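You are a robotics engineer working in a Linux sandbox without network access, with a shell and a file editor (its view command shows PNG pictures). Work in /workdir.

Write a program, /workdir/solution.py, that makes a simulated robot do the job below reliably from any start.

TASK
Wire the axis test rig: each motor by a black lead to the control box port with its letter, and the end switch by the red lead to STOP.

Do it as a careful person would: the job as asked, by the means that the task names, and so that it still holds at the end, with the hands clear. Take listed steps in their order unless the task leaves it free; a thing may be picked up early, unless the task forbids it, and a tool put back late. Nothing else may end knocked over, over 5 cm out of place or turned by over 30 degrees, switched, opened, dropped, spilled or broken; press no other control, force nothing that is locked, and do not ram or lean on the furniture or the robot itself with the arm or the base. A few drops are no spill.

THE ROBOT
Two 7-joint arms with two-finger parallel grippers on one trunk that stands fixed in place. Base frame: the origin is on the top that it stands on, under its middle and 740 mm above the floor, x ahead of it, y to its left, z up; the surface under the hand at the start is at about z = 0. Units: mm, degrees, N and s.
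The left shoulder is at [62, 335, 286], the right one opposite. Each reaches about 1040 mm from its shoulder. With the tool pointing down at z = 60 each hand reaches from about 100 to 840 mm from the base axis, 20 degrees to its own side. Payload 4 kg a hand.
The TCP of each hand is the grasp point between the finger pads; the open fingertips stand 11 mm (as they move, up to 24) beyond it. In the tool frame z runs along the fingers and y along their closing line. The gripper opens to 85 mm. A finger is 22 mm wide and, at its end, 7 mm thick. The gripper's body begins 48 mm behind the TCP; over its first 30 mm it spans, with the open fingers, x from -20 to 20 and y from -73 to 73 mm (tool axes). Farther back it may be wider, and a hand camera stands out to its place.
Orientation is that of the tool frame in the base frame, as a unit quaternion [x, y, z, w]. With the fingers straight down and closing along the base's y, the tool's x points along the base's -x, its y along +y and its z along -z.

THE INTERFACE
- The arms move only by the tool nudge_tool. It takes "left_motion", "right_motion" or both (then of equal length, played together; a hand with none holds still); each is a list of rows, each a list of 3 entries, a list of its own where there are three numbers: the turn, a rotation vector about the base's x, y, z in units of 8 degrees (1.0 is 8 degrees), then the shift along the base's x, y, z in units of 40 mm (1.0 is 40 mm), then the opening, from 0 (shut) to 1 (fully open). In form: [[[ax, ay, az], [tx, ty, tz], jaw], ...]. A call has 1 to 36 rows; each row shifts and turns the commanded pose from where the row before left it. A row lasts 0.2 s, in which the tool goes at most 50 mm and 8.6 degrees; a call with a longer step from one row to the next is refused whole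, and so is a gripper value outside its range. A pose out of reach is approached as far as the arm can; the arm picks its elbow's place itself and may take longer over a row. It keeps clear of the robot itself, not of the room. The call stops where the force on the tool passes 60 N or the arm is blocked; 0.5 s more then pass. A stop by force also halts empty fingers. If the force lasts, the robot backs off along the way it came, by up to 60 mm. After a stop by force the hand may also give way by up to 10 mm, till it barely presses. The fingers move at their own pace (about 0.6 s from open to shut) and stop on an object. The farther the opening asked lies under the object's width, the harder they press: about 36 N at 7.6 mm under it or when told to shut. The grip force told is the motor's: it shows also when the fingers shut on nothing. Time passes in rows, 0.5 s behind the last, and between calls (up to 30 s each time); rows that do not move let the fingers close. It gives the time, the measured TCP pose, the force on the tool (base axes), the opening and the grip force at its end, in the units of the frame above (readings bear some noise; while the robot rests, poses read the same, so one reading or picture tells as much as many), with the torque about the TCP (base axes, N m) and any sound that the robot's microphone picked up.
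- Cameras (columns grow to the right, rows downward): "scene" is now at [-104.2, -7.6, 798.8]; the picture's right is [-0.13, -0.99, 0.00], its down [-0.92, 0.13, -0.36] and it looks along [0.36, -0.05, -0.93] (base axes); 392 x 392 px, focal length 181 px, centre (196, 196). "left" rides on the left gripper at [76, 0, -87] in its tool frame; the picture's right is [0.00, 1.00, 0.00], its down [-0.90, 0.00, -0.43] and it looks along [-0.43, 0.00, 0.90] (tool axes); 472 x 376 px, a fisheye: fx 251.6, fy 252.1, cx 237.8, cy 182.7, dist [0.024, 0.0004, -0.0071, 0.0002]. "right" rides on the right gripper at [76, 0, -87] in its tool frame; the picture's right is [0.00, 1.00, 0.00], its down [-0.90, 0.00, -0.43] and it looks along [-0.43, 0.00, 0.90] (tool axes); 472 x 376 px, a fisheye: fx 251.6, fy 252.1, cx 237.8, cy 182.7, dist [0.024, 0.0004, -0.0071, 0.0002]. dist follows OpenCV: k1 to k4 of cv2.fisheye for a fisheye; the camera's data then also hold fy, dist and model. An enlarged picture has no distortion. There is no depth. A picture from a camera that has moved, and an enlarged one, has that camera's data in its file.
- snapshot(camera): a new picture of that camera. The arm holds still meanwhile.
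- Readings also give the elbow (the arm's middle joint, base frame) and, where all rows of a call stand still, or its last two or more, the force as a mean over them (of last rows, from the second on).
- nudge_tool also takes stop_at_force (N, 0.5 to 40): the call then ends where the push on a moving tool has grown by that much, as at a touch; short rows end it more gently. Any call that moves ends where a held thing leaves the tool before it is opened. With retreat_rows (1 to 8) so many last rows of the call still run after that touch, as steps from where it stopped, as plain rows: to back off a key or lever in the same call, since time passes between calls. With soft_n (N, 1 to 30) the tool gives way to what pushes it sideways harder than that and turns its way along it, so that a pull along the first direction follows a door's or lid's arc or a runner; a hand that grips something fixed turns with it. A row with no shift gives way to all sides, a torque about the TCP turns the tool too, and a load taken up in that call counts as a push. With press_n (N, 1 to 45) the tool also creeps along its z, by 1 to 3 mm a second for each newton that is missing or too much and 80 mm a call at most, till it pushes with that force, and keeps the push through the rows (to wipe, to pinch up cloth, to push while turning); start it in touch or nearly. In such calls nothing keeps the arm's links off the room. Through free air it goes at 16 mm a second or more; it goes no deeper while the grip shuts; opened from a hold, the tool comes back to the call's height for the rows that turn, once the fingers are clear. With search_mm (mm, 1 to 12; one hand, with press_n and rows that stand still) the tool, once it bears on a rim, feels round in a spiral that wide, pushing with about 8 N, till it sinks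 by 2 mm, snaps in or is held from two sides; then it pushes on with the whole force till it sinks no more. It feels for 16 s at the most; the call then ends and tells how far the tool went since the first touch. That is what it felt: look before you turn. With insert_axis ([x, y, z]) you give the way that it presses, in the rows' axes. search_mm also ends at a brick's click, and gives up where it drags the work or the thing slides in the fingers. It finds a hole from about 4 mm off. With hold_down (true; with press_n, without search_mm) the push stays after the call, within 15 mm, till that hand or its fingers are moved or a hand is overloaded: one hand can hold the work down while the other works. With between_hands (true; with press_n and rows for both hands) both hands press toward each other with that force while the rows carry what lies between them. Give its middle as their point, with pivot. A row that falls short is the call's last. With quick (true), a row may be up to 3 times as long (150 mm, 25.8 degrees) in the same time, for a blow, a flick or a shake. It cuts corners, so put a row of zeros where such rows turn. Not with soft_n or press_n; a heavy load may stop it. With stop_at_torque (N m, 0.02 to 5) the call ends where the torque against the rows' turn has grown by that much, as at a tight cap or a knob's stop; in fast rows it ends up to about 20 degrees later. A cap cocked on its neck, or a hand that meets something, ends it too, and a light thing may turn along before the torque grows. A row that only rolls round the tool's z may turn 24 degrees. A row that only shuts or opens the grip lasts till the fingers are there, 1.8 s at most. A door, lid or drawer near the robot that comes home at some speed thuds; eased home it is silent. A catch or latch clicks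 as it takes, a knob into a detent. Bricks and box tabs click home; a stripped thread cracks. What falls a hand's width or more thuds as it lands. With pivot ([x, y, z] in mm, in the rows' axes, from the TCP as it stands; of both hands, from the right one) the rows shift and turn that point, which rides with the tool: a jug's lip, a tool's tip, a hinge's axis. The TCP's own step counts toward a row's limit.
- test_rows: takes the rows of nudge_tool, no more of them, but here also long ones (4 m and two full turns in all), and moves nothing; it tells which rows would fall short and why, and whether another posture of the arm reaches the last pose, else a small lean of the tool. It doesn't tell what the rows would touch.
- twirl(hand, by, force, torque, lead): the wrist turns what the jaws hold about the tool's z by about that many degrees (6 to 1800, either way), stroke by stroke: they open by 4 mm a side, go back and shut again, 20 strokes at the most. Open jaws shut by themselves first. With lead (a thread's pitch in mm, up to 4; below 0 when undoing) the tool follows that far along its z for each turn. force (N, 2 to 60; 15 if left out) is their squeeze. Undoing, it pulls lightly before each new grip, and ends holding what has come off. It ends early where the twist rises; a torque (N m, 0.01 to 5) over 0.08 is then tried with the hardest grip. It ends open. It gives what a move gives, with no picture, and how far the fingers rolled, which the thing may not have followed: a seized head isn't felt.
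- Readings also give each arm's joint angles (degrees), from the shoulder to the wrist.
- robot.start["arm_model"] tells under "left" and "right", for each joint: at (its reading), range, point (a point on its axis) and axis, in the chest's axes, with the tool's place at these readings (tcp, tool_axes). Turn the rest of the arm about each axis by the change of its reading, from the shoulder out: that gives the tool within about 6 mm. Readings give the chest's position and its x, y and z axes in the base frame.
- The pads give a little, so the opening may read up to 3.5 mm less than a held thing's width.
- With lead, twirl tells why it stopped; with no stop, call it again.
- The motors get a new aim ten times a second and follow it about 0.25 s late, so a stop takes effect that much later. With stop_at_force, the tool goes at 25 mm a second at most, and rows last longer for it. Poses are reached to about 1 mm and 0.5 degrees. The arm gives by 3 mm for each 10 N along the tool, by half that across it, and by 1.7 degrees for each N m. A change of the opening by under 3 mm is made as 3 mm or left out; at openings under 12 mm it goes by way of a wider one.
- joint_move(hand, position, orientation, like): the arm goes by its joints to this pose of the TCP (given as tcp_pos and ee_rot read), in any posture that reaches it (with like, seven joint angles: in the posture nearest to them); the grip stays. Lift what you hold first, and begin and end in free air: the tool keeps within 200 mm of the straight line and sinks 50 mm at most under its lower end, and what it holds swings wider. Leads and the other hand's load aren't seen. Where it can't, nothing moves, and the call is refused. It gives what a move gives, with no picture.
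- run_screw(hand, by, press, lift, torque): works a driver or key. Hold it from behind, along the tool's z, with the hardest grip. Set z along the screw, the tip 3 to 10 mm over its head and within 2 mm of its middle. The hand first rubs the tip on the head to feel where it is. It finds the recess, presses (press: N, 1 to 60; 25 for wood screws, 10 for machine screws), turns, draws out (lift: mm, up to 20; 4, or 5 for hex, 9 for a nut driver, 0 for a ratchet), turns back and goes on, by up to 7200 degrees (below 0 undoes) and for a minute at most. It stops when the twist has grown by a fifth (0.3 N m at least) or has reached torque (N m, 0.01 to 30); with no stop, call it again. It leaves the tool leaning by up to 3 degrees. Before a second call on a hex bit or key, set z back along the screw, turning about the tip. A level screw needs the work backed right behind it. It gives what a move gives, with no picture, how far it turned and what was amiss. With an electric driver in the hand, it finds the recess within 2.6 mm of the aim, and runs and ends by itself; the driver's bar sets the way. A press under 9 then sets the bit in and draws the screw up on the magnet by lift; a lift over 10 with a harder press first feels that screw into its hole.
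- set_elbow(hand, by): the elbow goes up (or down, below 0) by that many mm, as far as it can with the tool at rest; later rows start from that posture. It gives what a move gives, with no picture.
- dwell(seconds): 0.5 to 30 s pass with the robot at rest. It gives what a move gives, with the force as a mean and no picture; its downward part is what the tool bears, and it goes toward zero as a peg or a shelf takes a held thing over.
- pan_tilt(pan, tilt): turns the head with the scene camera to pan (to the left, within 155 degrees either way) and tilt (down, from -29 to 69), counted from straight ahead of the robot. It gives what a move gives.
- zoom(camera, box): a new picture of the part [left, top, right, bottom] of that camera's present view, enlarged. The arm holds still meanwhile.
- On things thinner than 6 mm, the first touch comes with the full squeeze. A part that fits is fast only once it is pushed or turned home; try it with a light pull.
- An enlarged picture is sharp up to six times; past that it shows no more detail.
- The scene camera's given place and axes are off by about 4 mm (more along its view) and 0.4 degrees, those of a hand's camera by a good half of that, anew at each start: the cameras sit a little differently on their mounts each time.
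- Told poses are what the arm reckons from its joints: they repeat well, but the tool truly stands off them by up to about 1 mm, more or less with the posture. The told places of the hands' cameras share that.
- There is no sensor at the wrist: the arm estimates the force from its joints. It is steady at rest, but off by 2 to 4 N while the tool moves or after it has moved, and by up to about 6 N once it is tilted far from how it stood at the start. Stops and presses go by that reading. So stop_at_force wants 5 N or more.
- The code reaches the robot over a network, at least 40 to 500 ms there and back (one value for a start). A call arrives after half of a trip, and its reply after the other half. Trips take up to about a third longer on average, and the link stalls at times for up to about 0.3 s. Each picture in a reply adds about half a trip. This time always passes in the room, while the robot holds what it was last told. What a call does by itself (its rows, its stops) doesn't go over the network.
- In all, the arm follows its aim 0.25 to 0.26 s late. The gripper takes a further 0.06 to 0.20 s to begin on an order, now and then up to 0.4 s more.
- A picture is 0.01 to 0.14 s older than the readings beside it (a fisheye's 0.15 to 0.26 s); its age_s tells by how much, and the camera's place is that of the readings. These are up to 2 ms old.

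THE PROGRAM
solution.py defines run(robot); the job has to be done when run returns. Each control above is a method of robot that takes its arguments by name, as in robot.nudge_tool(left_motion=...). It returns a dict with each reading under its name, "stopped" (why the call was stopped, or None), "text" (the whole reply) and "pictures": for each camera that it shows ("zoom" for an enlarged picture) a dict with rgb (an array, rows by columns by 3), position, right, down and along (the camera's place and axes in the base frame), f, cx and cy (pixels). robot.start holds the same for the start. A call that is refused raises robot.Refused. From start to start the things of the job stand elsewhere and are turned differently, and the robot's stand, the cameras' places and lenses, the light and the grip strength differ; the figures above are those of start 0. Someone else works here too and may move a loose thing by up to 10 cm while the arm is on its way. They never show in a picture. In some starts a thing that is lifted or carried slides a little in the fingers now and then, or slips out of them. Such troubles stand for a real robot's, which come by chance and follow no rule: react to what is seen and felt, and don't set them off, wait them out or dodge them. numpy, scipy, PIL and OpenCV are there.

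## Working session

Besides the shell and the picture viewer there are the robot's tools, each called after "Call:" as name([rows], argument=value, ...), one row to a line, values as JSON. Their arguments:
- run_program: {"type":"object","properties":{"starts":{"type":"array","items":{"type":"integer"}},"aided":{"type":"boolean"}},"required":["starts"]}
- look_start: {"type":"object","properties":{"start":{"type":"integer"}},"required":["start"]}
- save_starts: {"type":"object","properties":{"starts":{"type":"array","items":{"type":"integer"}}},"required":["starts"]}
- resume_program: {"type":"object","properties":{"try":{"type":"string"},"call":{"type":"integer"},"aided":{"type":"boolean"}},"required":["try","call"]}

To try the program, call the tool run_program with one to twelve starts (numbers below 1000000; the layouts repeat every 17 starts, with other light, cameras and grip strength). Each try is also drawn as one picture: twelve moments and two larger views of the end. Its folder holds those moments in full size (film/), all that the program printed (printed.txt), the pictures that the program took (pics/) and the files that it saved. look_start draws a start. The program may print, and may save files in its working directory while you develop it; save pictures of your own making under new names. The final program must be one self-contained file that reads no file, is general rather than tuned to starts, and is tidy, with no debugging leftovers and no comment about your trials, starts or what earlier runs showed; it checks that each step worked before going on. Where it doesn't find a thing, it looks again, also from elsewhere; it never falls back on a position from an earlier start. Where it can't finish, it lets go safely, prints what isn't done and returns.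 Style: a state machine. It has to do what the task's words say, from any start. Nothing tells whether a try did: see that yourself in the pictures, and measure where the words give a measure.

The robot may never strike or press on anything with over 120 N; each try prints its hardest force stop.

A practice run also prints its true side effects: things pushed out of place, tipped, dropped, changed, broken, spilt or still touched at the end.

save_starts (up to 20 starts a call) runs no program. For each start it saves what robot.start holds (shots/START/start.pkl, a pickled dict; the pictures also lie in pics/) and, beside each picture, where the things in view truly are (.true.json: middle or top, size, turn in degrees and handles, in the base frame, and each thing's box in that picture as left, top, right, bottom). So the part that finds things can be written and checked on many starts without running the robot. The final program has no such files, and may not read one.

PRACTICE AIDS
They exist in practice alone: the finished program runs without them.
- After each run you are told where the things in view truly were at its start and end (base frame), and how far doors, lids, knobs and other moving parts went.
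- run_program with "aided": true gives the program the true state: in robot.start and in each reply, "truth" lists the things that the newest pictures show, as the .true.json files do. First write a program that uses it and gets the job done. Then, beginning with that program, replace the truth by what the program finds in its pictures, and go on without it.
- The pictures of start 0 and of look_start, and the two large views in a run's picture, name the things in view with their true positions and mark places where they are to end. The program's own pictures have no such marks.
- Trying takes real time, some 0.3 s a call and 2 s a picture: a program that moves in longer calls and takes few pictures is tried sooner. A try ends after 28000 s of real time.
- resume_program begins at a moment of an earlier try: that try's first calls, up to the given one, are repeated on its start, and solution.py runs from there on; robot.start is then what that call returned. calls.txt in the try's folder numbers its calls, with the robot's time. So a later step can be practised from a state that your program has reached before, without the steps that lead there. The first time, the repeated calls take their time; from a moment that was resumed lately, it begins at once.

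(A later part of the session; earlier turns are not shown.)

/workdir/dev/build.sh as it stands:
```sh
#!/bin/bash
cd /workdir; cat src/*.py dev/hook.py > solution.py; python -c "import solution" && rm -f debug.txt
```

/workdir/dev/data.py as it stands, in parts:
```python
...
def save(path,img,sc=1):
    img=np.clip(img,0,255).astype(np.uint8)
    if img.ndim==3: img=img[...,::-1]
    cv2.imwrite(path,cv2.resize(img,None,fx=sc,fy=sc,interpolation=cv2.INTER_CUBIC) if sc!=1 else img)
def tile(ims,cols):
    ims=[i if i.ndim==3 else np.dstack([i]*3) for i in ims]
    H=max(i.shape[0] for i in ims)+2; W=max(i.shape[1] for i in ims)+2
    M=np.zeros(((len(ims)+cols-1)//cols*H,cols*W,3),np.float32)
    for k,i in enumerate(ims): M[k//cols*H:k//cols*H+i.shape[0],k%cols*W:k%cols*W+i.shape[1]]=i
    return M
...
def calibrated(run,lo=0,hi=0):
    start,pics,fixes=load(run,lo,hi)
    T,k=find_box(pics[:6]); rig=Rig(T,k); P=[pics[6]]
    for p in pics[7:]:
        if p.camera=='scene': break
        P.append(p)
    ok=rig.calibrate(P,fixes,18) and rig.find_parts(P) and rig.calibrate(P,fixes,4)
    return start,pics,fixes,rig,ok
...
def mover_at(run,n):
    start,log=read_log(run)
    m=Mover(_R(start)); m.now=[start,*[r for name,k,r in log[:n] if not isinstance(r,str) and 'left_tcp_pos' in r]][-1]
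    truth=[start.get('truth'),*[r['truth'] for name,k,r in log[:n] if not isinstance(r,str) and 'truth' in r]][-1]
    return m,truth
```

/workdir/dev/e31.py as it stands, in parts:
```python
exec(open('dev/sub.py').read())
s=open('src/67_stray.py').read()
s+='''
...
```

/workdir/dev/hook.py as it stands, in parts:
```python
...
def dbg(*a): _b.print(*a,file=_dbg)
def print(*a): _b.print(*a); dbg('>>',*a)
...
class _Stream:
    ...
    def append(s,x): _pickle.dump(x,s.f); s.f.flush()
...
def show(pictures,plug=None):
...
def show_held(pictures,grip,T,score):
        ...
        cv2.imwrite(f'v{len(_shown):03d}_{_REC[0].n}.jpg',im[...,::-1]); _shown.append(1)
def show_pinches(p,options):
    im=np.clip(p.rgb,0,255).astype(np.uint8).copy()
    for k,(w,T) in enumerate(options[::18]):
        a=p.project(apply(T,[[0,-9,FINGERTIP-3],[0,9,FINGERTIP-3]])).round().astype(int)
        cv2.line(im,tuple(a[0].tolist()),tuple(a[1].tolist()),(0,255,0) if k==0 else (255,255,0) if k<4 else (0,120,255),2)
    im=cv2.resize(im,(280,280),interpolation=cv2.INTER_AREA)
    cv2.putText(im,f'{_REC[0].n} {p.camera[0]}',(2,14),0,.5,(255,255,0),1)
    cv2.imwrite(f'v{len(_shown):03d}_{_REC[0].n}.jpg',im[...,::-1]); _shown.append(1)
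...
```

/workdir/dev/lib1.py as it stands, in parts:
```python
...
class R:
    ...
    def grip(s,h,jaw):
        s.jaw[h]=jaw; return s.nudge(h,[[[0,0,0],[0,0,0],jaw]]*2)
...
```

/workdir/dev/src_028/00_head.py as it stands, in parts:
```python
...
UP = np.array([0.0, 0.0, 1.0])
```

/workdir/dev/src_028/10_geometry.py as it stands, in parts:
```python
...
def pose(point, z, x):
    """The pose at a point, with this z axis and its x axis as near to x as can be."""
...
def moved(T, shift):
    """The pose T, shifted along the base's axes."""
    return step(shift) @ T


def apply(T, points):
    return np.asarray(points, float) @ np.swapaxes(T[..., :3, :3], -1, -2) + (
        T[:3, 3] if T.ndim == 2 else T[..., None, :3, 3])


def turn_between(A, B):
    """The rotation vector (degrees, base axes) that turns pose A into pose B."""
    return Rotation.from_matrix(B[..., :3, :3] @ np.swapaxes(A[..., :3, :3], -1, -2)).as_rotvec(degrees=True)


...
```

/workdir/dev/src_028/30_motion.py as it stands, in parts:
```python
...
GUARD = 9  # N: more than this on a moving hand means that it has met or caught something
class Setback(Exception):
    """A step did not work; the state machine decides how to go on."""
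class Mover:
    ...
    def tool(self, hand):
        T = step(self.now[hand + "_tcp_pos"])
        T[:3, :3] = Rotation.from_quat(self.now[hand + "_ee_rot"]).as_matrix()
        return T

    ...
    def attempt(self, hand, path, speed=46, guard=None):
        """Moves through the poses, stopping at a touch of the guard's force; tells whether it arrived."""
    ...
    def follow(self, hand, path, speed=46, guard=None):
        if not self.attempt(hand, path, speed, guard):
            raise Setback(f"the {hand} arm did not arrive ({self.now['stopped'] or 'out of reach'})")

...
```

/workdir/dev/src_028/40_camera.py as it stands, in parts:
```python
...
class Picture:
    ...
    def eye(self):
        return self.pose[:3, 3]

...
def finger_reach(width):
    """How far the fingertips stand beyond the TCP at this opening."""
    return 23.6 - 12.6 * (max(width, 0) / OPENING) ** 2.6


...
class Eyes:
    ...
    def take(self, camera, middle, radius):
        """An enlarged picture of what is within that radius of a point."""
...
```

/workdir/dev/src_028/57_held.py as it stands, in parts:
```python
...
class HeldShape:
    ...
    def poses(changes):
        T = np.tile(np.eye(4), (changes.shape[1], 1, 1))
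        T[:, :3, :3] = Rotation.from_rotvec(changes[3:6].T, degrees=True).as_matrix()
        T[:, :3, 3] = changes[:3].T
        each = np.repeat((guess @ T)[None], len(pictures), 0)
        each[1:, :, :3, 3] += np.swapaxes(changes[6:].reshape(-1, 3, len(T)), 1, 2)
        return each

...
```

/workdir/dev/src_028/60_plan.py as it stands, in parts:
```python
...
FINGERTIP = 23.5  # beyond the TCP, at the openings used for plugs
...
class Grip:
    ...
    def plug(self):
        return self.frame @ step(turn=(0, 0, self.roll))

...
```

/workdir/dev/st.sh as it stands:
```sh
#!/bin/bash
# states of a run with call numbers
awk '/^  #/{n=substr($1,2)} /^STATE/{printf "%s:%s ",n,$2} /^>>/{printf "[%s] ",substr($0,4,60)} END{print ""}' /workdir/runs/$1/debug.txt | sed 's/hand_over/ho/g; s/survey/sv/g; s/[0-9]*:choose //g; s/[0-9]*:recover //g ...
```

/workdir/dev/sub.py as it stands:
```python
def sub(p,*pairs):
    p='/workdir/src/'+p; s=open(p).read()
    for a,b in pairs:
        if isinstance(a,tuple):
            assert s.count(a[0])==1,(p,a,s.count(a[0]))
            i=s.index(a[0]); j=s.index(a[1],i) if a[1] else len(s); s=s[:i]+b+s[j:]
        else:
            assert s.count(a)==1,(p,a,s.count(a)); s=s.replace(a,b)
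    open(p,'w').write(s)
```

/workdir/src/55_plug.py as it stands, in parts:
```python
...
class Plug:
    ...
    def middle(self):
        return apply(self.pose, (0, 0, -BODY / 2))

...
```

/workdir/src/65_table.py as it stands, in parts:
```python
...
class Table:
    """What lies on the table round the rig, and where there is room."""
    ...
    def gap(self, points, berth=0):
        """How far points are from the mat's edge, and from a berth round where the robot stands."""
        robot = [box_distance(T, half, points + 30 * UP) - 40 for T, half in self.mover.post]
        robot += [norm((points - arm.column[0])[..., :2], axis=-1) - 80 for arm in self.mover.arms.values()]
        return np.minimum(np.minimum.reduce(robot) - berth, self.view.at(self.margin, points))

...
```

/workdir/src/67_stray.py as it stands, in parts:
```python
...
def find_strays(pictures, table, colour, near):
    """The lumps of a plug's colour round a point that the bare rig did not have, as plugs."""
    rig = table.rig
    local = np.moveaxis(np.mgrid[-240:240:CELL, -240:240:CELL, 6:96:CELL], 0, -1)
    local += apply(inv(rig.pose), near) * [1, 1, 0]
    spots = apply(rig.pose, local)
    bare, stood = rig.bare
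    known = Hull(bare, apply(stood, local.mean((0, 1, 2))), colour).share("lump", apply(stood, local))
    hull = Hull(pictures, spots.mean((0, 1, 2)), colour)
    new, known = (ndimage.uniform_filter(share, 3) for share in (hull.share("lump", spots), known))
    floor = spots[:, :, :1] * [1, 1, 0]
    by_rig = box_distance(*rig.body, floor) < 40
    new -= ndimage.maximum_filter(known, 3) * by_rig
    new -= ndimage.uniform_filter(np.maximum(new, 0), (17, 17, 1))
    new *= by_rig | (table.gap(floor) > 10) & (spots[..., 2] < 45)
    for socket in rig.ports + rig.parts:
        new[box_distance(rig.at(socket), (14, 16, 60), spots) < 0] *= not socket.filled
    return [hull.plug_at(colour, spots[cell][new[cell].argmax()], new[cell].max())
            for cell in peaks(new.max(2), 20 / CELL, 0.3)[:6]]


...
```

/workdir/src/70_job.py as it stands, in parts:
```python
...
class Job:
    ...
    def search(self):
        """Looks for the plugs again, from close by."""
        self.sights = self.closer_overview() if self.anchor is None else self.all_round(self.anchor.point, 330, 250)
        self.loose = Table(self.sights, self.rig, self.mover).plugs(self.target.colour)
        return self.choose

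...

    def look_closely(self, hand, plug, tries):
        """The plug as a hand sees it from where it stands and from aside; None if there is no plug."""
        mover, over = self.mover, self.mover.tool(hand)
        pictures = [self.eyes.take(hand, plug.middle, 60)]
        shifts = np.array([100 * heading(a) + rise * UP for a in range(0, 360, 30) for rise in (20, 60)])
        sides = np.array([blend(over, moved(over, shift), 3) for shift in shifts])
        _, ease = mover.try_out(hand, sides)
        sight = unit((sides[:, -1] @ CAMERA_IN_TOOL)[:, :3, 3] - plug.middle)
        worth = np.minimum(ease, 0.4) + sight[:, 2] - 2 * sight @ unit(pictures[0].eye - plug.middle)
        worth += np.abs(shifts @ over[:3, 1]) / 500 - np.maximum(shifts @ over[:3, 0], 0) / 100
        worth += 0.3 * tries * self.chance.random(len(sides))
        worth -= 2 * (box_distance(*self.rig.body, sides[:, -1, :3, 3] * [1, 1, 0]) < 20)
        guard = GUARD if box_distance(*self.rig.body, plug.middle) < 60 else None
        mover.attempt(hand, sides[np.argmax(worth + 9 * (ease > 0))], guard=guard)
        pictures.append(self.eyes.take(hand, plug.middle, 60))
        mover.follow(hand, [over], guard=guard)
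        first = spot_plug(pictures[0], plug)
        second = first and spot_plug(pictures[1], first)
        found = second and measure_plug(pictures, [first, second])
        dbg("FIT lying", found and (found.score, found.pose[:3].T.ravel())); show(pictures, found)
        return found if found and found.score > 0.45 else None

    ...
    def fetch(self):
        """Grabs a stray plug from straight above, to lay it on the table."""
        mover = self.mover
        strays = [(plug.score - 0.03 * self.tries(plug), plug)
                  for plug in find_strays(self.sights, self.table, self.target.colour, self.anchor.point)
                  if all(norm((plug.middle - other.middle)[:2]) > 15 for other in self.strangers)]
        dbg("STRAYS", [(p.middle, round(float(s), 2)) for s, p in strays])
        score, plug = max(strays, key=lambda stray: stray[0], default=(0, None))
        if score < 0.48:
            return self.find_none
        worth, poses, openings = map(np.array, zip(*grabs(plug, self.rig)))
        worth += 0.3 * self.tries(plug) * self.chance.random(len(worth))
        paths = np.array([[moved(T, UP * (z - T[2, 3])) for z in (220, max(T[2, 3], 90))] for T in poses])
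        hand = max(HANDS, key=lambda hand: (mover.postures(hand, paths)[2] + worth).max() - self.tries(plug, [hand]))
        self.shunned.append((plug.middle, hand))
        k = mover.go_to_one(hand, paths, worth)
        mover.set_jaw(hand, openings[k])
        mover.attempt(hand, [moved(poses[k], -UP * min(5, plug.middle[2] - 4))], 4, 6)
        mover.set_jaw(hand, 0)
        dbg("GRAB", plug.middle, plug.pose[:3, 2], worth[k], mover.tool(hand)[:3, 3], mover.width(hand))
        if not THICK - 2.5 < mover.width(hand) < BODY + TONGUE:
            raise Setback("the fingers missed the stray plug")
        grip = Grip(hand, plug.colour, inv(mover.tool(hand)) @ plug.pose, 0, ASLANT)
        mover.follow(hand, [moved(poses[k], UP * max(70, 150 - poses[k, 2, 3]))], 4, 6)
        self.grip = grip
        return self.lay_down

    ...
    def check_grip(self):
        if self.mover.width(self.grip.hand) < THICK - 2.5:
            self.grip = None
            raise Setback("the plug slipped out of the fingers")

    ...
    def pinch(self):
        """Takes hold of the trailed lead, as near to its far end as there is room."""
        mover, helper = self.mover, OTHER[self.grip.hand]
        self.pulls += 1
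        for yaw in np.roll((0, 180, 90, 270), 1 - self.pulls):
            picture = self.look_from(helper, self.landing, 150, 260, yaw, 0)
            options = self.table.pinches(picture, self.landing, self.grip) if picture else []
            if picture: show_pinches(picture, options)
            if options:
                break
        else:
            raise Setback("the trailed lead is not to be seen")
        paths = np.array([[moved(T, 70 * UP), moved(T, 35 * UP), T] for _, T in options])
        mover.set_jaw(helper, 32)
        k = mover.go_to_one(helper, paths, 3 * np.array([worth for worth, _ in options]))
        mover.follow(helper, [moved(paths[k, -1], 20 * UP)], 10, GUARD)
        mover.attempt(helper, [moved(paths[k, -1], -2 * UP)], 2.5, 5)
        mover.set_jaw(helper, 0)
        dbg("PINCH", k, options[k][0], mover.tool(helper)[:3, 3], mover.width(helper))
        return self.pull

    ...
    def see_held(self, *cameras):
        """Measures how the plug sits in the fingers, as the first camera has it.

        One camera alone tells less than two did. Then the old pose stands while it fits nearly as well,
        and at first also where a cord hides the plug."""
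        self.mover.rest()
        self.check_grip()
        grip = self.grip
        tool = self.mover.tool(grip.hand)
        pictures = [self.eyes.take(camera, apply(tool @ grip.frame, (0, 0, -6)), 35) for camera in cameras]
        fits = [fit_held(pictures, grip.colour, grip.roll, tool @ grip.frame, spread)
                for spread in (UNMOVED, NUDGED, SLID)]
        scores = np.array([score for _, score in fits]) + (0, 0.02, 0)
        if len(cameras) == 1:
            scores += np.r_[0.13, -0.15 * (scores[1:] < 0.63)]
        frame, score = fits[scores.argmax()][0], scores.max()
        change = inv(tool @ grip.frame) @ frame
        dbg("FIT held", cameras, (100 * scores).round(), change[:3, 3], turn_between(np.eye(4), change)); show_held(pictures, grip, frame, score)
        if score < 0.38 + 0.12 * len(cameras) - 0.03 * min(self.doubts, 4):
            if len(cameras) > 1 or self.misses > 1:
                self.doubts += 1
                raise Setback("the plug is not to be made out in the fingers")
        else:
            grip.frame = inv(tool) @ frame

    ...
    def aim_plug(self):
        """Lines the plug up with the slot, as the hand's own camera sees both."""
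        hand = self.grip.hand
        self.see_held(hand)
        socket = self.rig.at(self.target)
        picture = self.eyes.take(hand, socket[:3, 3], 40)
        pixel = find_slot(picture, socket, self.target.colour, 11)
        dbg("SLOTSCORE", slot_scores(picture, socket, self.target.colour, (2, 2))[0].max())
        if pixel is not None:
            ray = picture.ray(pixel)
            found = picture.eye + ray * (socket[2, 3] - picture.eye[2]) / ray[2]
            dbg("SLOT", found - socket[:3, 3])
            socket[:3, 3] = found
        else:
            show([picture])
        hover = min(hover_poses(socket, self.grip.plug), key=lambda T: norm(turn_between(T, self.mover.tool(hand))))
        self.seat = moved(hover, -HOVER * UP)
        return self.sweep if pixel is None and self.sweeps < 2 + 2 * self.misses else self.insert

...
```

```bash
cd /workdir; dev/st.sh 033_start26; grep -v '^  #' runs/033_start26/debug.txt | grep -E 'STRAYS|GRAB|STRETCH|>>|PLUGS' | cut -c1-330; grep -n 'passed\|60 N\|stopped' runs/033_start26/debug.txt | cut -c1-230 | head -30
```

```text
:first :sv 11:search 47:fetch [fetch: the right arm did not arrive (stopped in row 19 (righ] 62:sv 70:search 106:fetch [fetch: the left arm did not arrive (out of reach)] 121:sv 129:search 165:fetch [fetch: the fingers missed the stray plug] 179:sv 187:search 222:fetch [fetch: the fingers missed the stray plug] 237:sv 245:search 281:fetch [fetch: the fingers missed the stray plug] 296:sv 304:search 340:fetch 348:lay_down 364:sv 374:me 382:pu 392:pr 394:ho 416:carry 418:aim 421:in 428:rel 432:sv 443:inspect [All leads are wired.] [cpu 77.3 calls 480 MB 462] 
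PLUGS [([319.0, -512.0], 0.45)]
PLUGS []
STRAYS [(array([ 333.2, -221.2,   70.9]), 0.81), (array([ 407.8, -167.1,   79.9]), 0.42), (array([ 411.7, -236.7,   12.9]), 0.49), (array([ 270.1, -575.4,   31.9]), 0.52), (array([ 454.6, -219.6,   43.9]), 0.42)]
GRAB [ 333.2 -221.2   70.9] [ 0.5  0.5 -0.8] 0.5434535719988892 [ 333.4 -220.6   87.7] 10.9
>> fetch: the right arm did not arrive (stopped in row 19 (right hand): the force on the tool changed by as much as was asked; the commanded pose now lies on the row's line, as far along as the tool got)
PLUGS []
PLUGS []
STRAYS [(array([ 311. , -231.5,   73.9]), 0.58), (array([ 407.8, -167.1,   79.9]), 0.35), (array([ 454.6, -216.6,   39.9]), 0.41)]
GRAB [ 311.  -231.5   73.9] [ 0.1  0.3 -0.9] 0.4430598689166876 [ 310.2 -233.1   94.6] 16.0
>> fetch: the left arm did not arrive (out of reach)
PLUGS [([319.0, -512.0], 0.45)]
PLUGS []
STRAYS [(array([ 305.7, -260. ,   69.9]), 0.73), (array([ 272.3, -575.5,   33.9]), 0.62), (array([ 420.4, -172.1,   52.9]), 0.44), (array([ 454.6, -216.6,   40.9]), 0.42)]
GRAB [ 305.7 -260.    69.9] [-0.  -0.3 -0.9] 0.49110243639994056 [ 304.4 -259.8  100.1] 2.8
>> fetch: the fingers missed the stray plug
PLUGS []
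PLUGS [([289.0, -278.0], 0.47)]
STRAYS [(array([ 289.8, -273.9,   25.9]), 0.66), (array([ 269.7, -576.9,   30.9]), 0.55), (array([ 423.4, -172.1,   51.9]), 0.43), (array([ 458.6, -217.8,   37.9]), 0.37)]
GRAB [ 289.8 -273.9   25.9] [-0.  -0.6 -0.8] 0.112250713450737 [ 290.8 -273.5   43. ] 0.0
>> fetch: the fingers missed the stray plug
PLUGS [([298.0, -288.0], 0.56)]
PLUGS [([290.0, -282.0], 0.59), ([-8.0, -20.0], 0.52), ([264.0, -602.0], 0.45)]
STRAYS [(array([ 293. , -280.6,   19.9]), 0.72), (array([ 272.3, -575.5,   33.9]), 0.57), (array([ 454.6, -216.6,   47.9]), 0.44), (array([ 423.4, -172.1,   48.9]), 0.45)]
GRAB [ 293.  -280.6   19.9] [ 0.2 -0.9 -0.4] -0.3763424219889755 [ 293.7 -278.7   43. ] 0.0
>> fetch: the fingers missed the stray plug
PLUGS [([298.0, -288.0], 0.55)]
PLUGS [([290.0, -282.0], 0.71)]
STRAYS [(array([ 272.3, -575.5,   33.9]), 0.61), (array([ 293. , -280.6,   15.9]), 0.65), (array([ 454.6, -216.6,   47.9]), 0.44), (array([ 423.4, -172.1,   48.9]), 0.43), (array([ 389.9, -110.1,   53.9]), 0.4)]
GRAB [ 293.  -280.6   15.9] [ 0.2 -0.9 -0.4] -1.3143504809365658 [ 292.7 -281.5   37.7] 22.4
STRETCH 333.3635045325246 [ 1.8  1.8 -2. ]
PLUGS [([118.0, -164.0], 0.95)]
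>> All leads are wired.
>> cpu 77.3 calls 480 MB 462
66:  #54 nudge r {'stop_at_force': 6} t1156.5 p[333.1, -220.7, 152.1] F[-0.1, -2.7, -2.5] w10.9 q[9, 12, -15, 127, 5, 41, 18] ['stopped in row 19 (right hand): the force on the tool changed by as mu']
67:>> fetch: the right arm did not arrive (stopped in row 19 (right hand): the force on the tool changed by as much as was asked; the commanded pose now lies on the row's line, as far along as the tool got)
207:  #170 nudge l {'stop_at_force': 6} t1336.7 p[304.8, -259.8, 99.9] F[-0.5, 1.0, 3.1] w33.6 q[70, 55, 6, 56, -6, 69, -4] ['stopped in row 33 (left hand): the force on the tool changed by as muc']
350:  #287 nudge r {'stop_at_force': 6} t1558.9 p[292.7, -278.9, 39.7] F[-0.1, -1.0, 2.7] w49.6 q[13, 27, 1, 145, -8, 8, -154] ['stopped in row 11 (right hand): the force on the tool changed by as mu']
351:  #288 nudge r  t1560.0 p[293.7, -278.7, 43.0] F[0.9, -2.1, 0.9] w0.0 q[12, 26, 1, 144, -8, 9, -153] ['stops so far: 1, the hardest at 60 N', 'stopped in row 1 (right hand): the force on the tool passed its limit ']
355:  #289 nudge r  t1561.1 p[293.7, -278.7, 42.9] F[0.9, -2.1, 0.9] w28.0 q[12, 26, 1, 144, -8, 9, -153] ['stops so far: 1, the hardest at 60 N']
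357:  #291 nudge r {'stop_at_force': 9} t1564.2 p[293.6, -280.0, 103.9] F[-0.5, -0.2, 0.3] w28.0 q[16, 13, 6, 140, -5, 26, -155] ['stops so far: 1, the hardest at 60 N']
359:  #293 nudge r {'stop_at_force': 6} t1572.1 p[293.4, -279.8, 280.0] F[0.5, -1.9, -0.4] w28.0 q[18, -8, 6, 119, 0, 68, -162] ['stops so far: 1, the hardest at 60 N']
361:  #295 nudge r  t1574.7 p[380.0, -499.4, 340.3] F[-0.5, 0.1, -1.1] w28.0 q[-4, 7, 28, 94, -3, 80, -148] ['stops so far: 1, the hardest at 60 N']
362:  #296 nudge r  t1576.7 p[379.9, -499.5, 340.3] F[0.6, -0.6, 0.2] w85.1 q[-4, 7, 28, 94, -3, 80, -148] ['stops so far: 1, the hardest at 60 N']
364:  #297 dwell r  t1577.7 p[380.0, -499.4, 340.2] F[0.5, -0.7, 0.2] w85.1 q[-4, 7, 28, 94, -3, 80, -148] ['stops so far: 1, the hardest at 60 N']
379:  #307 nudge l  t1587.9 p[360.0, -216.6, 320.0] F[0.2, -0.5, -1.4] w85.1 q[43, 44, -30, 46, 6, 86, 132] ['stops so far: 1, the hardest at 60 N']
380:  #308 dwell r  t1589.0 p[380.0, -499.4, 340.2] F[0.4, -0.6, 0.2] w85.1 q[-4, 7, 28, 94, -3, 80, -148] ['stops so far: 1, the hardest at 60 N']
383:  #311 nudge l  t1596.8 p[384.4, -206.2, 312.8] F[-0.9, -0.8, -1.6] w85.1 q[54, 43, 14, 45, -30, 91, -95] ['stops so far: 1, the hardest at 60 N']
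384:  #312 dwell r  t1597.9 p[380.0, -499.4, 340.2] F[0.2, -0.6, 0.1] w85.1 q[-4, 7, 28, 94, -3, 80, -148] ['stops so far: 1, the hardest at 60 N']
387:  #315 nudge l  t1601.3 p[270.4, -220.9, 317.0] F[1.0, 0.0, -0.5] w85.1 q[79, 26, 7, 74, 9, 63, -36] ['stops so far: 1, the hardest at 60 N']
388:  #316 dwell r  t1602.6 p[380.0, -499.4, 340.2] F[0.5, -0.6, 0.0] w85.1 q[-4, 7, 28, 94, -3, 80, -148] ['stops so far: 1, the hardest at 60 N']
391:  #319 nudge l  t1605.9 p[279.8, -233.6, 321.9] F[0.3, 0.8, -0.7] w85.1 q[66, 33, -14, 62, 17, 74, 50] ['stops so far: 1, the hardest at 60 N']
392:  #320 dwell r  t1606.9 p[380.0, -499.4, 340.2] F[0.5, -0.6, 0.2] w85.1 q[-4, 7, 28, 94, -3, 80, -148] ['stops so far: 1, the hardest at 60 N']
395:  #323 nudge l  t1612.1 p[379.8, 498.3, 340.2] F[-0.8, -0.5, -0.5] w85.1 q[2, 7, 35, 94, -4, 80, 78] ['stops so far: 1, the hardest at 60 N']
396:  #324 joint r  t1628.0 p[386.4, -318.5, 316.4] F[1.1, -1.4, 0.8] w85.1 q[3, 15, 15, 91, -13, 92, 153] ['stops so far: 1, the hardest at 60 N']
397:  #325 dwell r  t1629.1 p[386.3, -318.6, 316.5] F[1.2, -1.4, 0.7] w85.1 q[3, 15, 15, 91, -13, 92, 153] ['stops so far: 1, the hardest at 60 N']
400:  #328 nudge r  t1632.4 p[344.5, -251.1, 327.6] F[-0.9, -0.6, -0.4] w85.1 q[28, 1, 10, 102, 2, 81, 32] ['stops so far: 1, the hardest at 60 N']
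401:  #329 dwell r  t1633.5 p[344.8, -251.3, 327.4] F[-1.0, -0.7, -0.4] w85.1 q[27, 1, 10, 102, 2, 81, 32] ['stops so far: 1, the hardest at 60 N']
404:  #332 nudge r  t1636.7 p[269.8, -221.5, 316.4] F[0.4, -2.7, -1.4] w85.1 q[35, -11, -15, 118, 18, 74, -95] ['stops so far: 1, the hardest at 60 N']
405:  #333 dwell r  t1637.8 p[269.9, -221.6, 316.3] F[1.3, -3.0, -1.8] w85.1 q[35, -11, -15, 118, 18, 74, -95] ['stops so far: 1, the hardest at 60 N']
408:  #336 nudge r  t1641.0 p[326.7, -272.9, 329.9] F[0.0, -0.4, -0.4] w85.1 q[12, -5, 0, 107, 0, 78, -142] ['stops so far: 1, the hardest at 60 N']
409:  #337 dwell r  t1642.1 p[326.5, -273.0, 329.6] F[-0.1, -0.9, 0.0] w85.1 q[12, -5, 0, 107, 0, 78, -142] ['stops so far: 1, the hardest at 60 N']
412:  #340 nudge r  t1645.1 p[380.3, -498.8, 339.8] F[-1.2, -0.8, 0.0] w85.1 q[-9, 7, 22, 93, -3, 80, -149] ['stops so far: 1, the hardest at 60 N']
418:  #342 nudge l  t1656.6 p[293.1, -281.1, 219.4] F[-0.5, -0.3, -0.2] w85.1 q[71, 54, 8, 37, -6, 89, -96] ['stops so far: 1, the hardest at 60 N']
```

View /workdir/runs/033_start26/film.png

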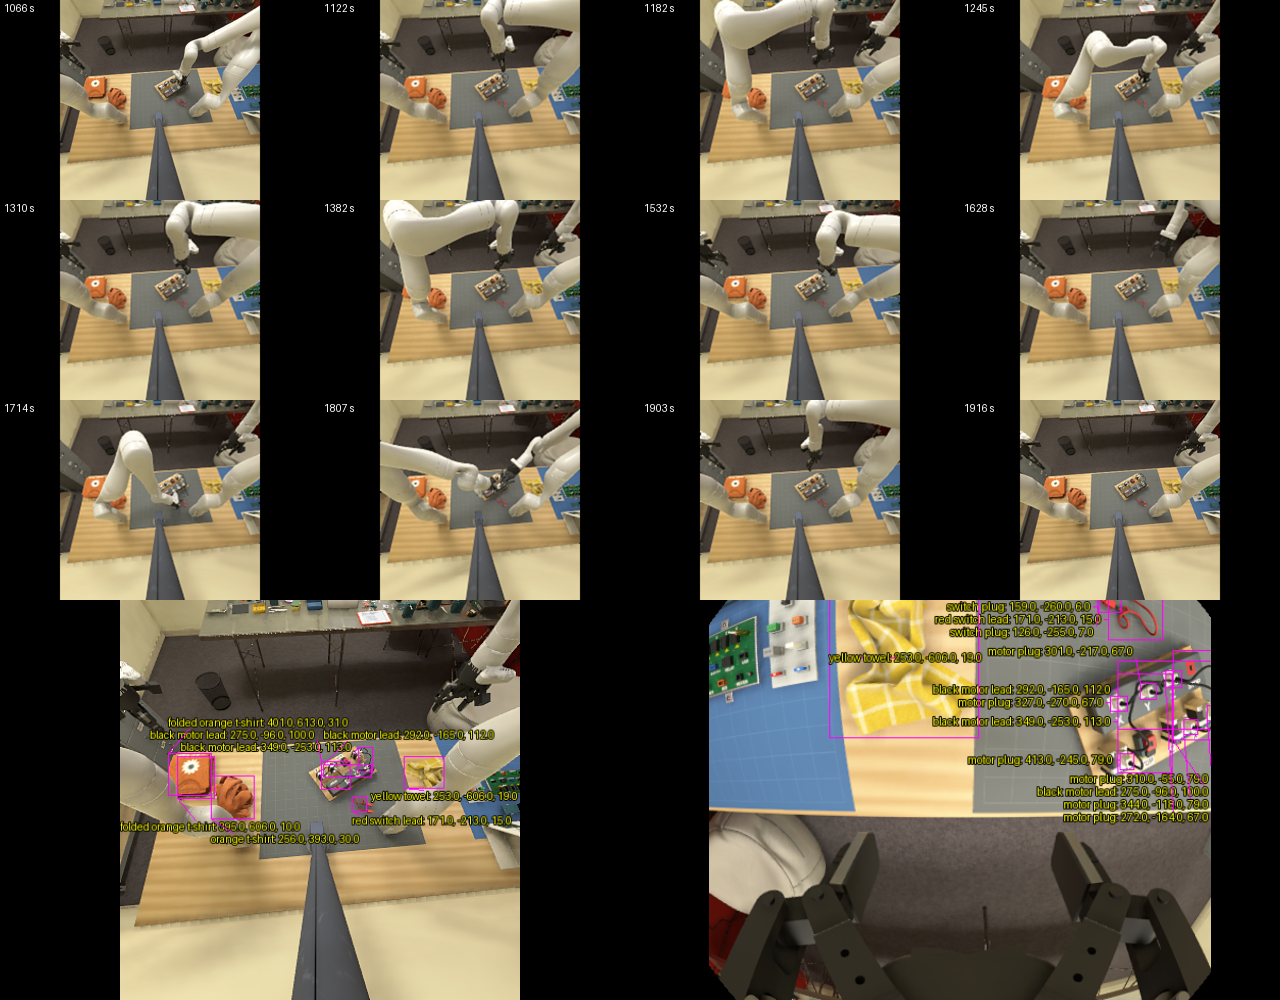

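```bash
cd /workdir; cat > dev/t37.py <<'E'
exec(open('/workdir/dev/data.py').read())
ims=[]
for run in sys.argv[1:]:
    start,pics,fixes,rig,ok=calibrated(run,40,70)
    m,_=mover_at(run,60)
    P=[p for p in pics if p.camera=='scene' and 45<p.n][:6]
    t=Table(P,rig,m)
    im=t.view.rgb.copy(); pts=t.view.points*[1,1,0]
    g=t.gap(pts); im[g>10]=im[g>10]*.5+[0,90,0]
    ims.append(cv2.resize(np.transpose(im,(1,0,2))[::-1,::-1],None,fx=.6,fy=.6,interpolation=cv2.INTER_AREA))
save('dev/a.png',tile(ims,3))
E
python dev/t37.py 028_start26 028_start17 028_start18 028_start19 028_start20 028_start21 028_start22 028_start24 028_start27
```

```text
(no output)
```

View /workdir/dev/a.png

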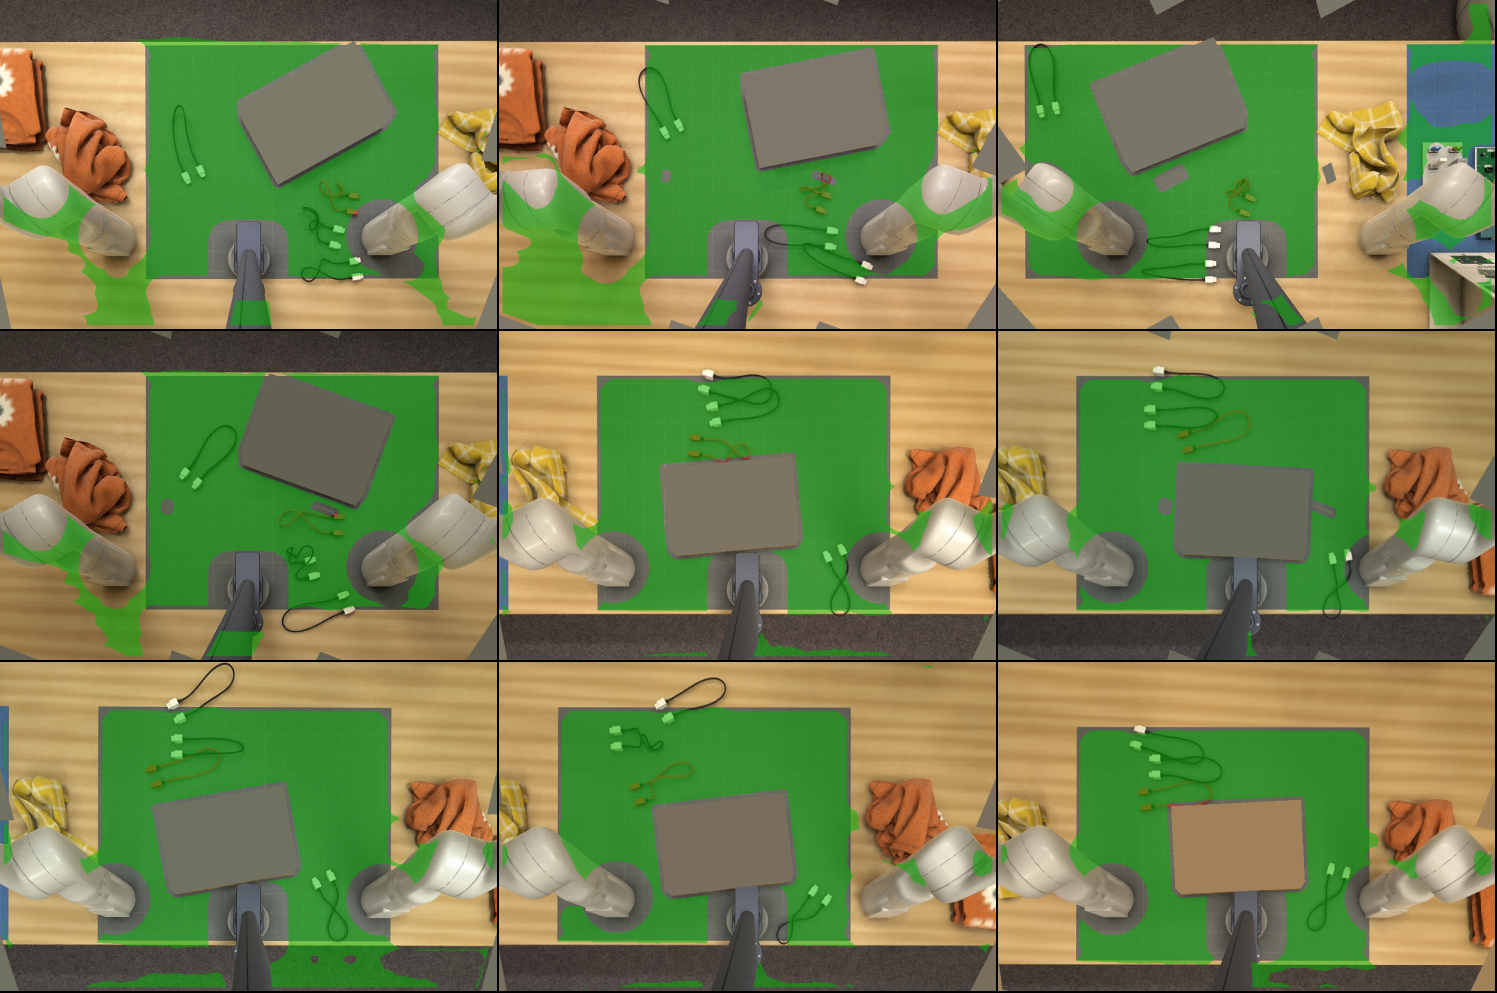

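```bash
cd /workdir; grep -B8 -A8 STRETCH runs/033_start26/debug.txt | cut -c1-250; grep -A3 'GRAB \[ 311' runs/033_start26/debug.txt | cut -c1-250; grep -n 'show(\[self.eyes\|dbg(.*slot_scores\|dbg(' src/*.py | cut -c1-170
```

```text
  #349 test left every row is in reach
  #350 nudge l {'stop_at_force': 6} t1680.0 p[293.0, -280.9, 190.2] F[-0.6, -1.0, -1.1] w22.4 q[71, 54, 8, 42, -6, 84, -96] ['stops so far: 1, the hardest at 60 N']
  #351 nudge l {'stop_at_force': 9} t1693.3 p[137.6, -184.6, 54.5] F[0.6, -1.0, -1.2] w22.4 q[74, 40, -4, 128, 13, -26, 0] ['stops so far: 1, the hardest at 60 N']
  #352 test left left hand would fall short: row 3, 4 (row 3: joint 4 at its end (1 is at the shoulder); short by 30.0 mm and 0.0 degrees; no clear posture reaches the last pose from here
  #353 test left left hand would fall short: row 3, 4 (row 3: joint 4 at its end (1 is at the shoulder); short by 44.0 mm and 0.0 degrees; no clear posture reaches the last pose from here
  #354 test left every row is in reach
  #355 nudge l {'stop_at_force': 6} t1701.4 p[55.6, -235.5, 101.3] F[0.1, -0.1, -1.2] w22.4 q[92, 35, 2, 120, 0, -12, -1] ['stops so far: 1, the hardest at 60 N']
  #356 nudge l {'stop_at_force': 6} t1707.7 p[-2.5, -270.8, 134.9] F[1.8, 1.8, -2.0] w22.4 q[107, 34, 11, 111, -7, -1, -3] ['stops so far: 1, the hardest at 60 N', 'stopped in row 29 (left hand): the force on the tool changed by as muc']
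STRETCH 333.3635045325246 [ 1.8  1.8 -2. ]
  #357 nudge l  t1710.9 p[136.9, -184.7, 54.5] F[-0.1, 0.0, -2.3] w22.4 q[73, 40, -5, 128, 13, -26, 1] ['stops so far: 1, the hardest at 60 N']
  #358 nudge l {'stop_at_force': 7} t1712.7 p[137.0, -186.2, 35.7] F[-0.3, 0.0, -0.5] w22.4 q[73, 44, -5, 128, 12, -29, 2] ['stops so far: 1, the hardest at 60 N', 'stopped in row 5 (left hand): the force on the tool changed by as much']
  #359 nudge l  t1713.7 p[137.5, -186.1, 35.6] F[0.0, 0.2, -1.2] w28.3 q[73, 44, -5, 128, 12, -29, 2] ['stops so far: 1, the hardest at 60 N']
  #360 test left every row is in reach
  #361 nudge l {'stop_at_force': 9} t1716.7 p[138.1, -149.1, 83.0] F[-1.4, 0.2, -1.7] w28.3 q[69, 34, -7, 134, 14, -25, 1] ['stops so far: 1, the hardest at 60 N']
  #362 test left every row is in reach
  #363 nudge l {'stop_at_force': 6} t1724.6 p[138.1, -148.9, 259.8] F[-0.2, 0.0, -2.2] w28.3 q[30, 14, -52, 120, 13, 15, 0] ['stops so far: 1, the hardest at 60 N']
  #364 nudge l {'stop_at_force': 6} t1726.0 p[137.9, -149.4, 279.4] F[0.9, 0.0, -2.6] w28.3 q[25, 12, -58, 118, 10, 18, 3] ['stops so far: 1, the hardest at 60 N']
GRAB [ 311.  -231.5   73.9] [ 0.1  0.3 -0.9] 0.4430598689166876 [ 310.2 -233.1   94.6] 16.0
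  #113 nudge l {'stop_at_force': 6} t1243.8 p[311.2, -229.0, 158.8] F[0.3, -0.7, -3.3] w12.0 q[66, 49, 0, 59, 0, 73, -6] 
>> fetch: the left arm did not arrive (out of reach)
STATE recover
src/70_job.py:43:            dbg("STATE", state.__name__)
src/70_job.py:119:        dbg("RIG", rig.pose[:3, 3], [(a.spot, b.spot) for a, b in self.pairs], self.eyes.fixes)
src/70_job.py:126:        dbg("BOX", T is not None and ((T - self.rig.pose)[:2, 3], turn_between(T, self.rig.pose)[2]))
src/70_job.py:127:        show([self.eyes.take("scene", apply(self.rig.pose, (0, 60, 50)), 230)])
src/70_job.py:153:        dbg("TARGET", self.target.spot, drops)
src/70_job.py:177:        dbg("PLUGS", [(p.middle[:2].round().tolist(), round(float(p.score), 2)) for p in self.loose])
src/70_job.py:211:                dbg("PICK", self.pick.hand, self.pick.plug.middle, self.pick.worth, by_front)
src/70_job.py:241:        dbg("FIT lying", found and (found.score, found.pose[:3].T.ravel())); show(pictures, found)
src/70_job.py:267:        dbg("STRAYS", [(p.middle, round(float(s), 2)) for s, p in strays])
src/70_job.py:280:        dbg("GRAB", plug.middle, plug.pose[:3, 2], worth[k], mover.tool(hand)[:3, 3], mover.width(hand))
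src/70_job.py:296:        dbg("FIT again", fresh.score, fresh.middle - plug.middle)
src/70_job.py:354:        dbg("STRETCH", norm(mover.tool(hand)[:3, 3] - anchor), mover.force(hand))
src/70_job.py:413:        dbg("PINCH", k, options[k][0], mover.tool(helper)[:3, 3], mover.width(helper))
src/70_job.py:425:            dbg("PULLED", norm(cord), taut)
src/70_job.py:426:            show([self.eyes.take("scene", (mover.tool(hand) + mover.tool(helper))[:3, 3] / 2, 200)])
src/70_job.py:469:        dbg("FIT held", cameras, (100 * scores).round(), change[:3, 3], turn_between(np.eye(4), change)); show_held(pictures, grip, frame, score)
src/70_job.py:485:        dbg("COVERED", covered, pitch)
src/70_job.py:518:                    self.landing = drop * [1, 1, 0]; dbg('DROP', drop)
src/70_job.py:530:        dbg("SLOTSCORE", slot_scores(picture, socket, self.target.colour, (2, 2))[0].max())
src/70_job.py:534:            dbg("SLOT", found - socket[:3, 3])
src/70_job.py:561:        dbg("PUSH", force, twist, "search_mm" in options, (inv(self.seat) @ self.mover.tool(hand))[:3, 3], "snap" in self.mover.now["text"])
src/70_job.py:575:        dbg("START", (inv(self.seat) @ mover.tool(hand))[:3, 3], turn_between(self.seat, mover.tool(hand)))
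src/70_job.py:577:        dbg("TOUCH", (inv(self.seat) @ mover.tool(hand))[:3, 3])
src/70_job.py:622:            dbg("SNAG", mover.force(hand), pull @ mover.tool(hand)[:3, :3])
```

```bash
cd /workdir; python - <<'E'
exec(open('/workdir/dev/sub.py').read())
sub('67_stray.py',('''    new *= by_rig | (table.gap(floor) > 10) & (spots[..., 2] < 45)
''','''    new *= by_rig | (table.gap(floor) > 10) & (norm((floor - near)[..., :2], axis=-1) < 240) & (spots[..., 2] < 45)
'''))
sub('70_job.py',('''        mover.attempt(hand, [moved(poses[k], -UP * min(5, plug.middle[2] - 4))], 4, 6)
''','''        if not mover.attempt(hand, [moved(poses[k], -UP * min(4, plug.middle[2] - 4))], 3, 5):
            mover.attempt(hand, [moved(mover.tool(hand), UP * (FINGERTIP + 2 - finger_reach(openings[k])))])
'''),
('''        mover.follow(hand, [moved(poses[k], UP * max(70, 150 - poses[k, 2, 3]))], 4, 6)
        self.grip = grip
''','''        mover.attempt(hand, [moved(poses[k], UP * max(60, 130 - poses[k, 2, 3]))], 4, GUARD)
        if mover.now["stopped"]:
            raise Setback("what the fingers have grabbed does not come up")
        self.grip = grip
        self.check_grip()
'''),
('''        show([self.eyes.take("scene", apply(self.rig.pose, (0, 60, 50)), 230)])
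''','''        show(pictures[3:5] if self.rig.pose[1, 3] < 0 else pictures[4:6])
'''),
('''            show([self.eyes.take("scene", (mover.tool(hand) + mover.tool(helper))[:3, 3] / 2, 200)])
''',''),
('''found.pose[:3].T.ravel())); show(pictures, found)''','''found.pose[:3].T.ravel()))
        show(pictures, found)'''),
('''turn_between(np.eye(4), change)); show_held(pictures, grip, frame, score)''','''turn_between(np.eye(4), inv(tool @ grip.frame) @ frame))
        show_held(pictures, grip, frame, score)'''),
('''        change = inv(tool @ grip.frame) @ frame
''',''),
('''change[:3, 3], turn''','''(inv(tool @ grip.frame) @ frame)[:3, 3], turn'''),
('''; dbg('DROP', drop)''','''
                    dbg("DROP", drop)'''),
('''            if picture: show_pinches(picture, options)
''','''            show_pinches(picture, options)
'''),
('''        else:
            show([picture])
''','''        show([picture] * (pixel is None))
'''),
(('    def look_closely(self','        pictures = [self.eyes.take(hand, plug.middle, 60)]'),'''    def look_closely(self, hand, plug, tries):
        """The plug as a hand sees it from where it stands and from aside; None if there is no plug."""
        mover, over = self.mover, self.mover.tool(hand)
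'''))
s=open('dev/hook.py').read()
s=s.replace("def show_pinches(p,options):\n","def show_pinches(p,options):\n    if p is None: return\n")
open('dev/hook.py','w').write(s)
E
cat > dev/final.py <<'E'
# builds the tidy program: python dev/final.py OUT
import glob,re,sys,ast
src='\n\n\n'.join(open(f).read().strip('\n') for f in sorted(glob.glob('/workdir/src/*.py')))+'\n'
src=''.join(l for l in src.splitlines(True) if not re.match(r'\s*(dbg|dbg_hang|show|show_held|show_pinches)\(',l))
ast.parse(src)
for k,l in enumerate(src.splitlines(),1):
    if len(l)>120: print('long',k,len(l))
    if re.search(r'dbg|show\(|truth',l): print('left',k,l)
open(sys.argv[1],'w').write(src); print(len(src.splitlines()),'lines')
E
python dev/final.py /tmp/final.py; python -m pyflakes /tmp/final.py 2>&1 | head; dev/build.sh; cp -r src dev/src_034; free -m
```

```text
long 1484 121
2199 lines
python3.13: No module named pyflakes
               total        used        free      shared  buff/cache   available
Mem:            3984         473        2442          13        1305        3510
Swap:              0           0           0
```

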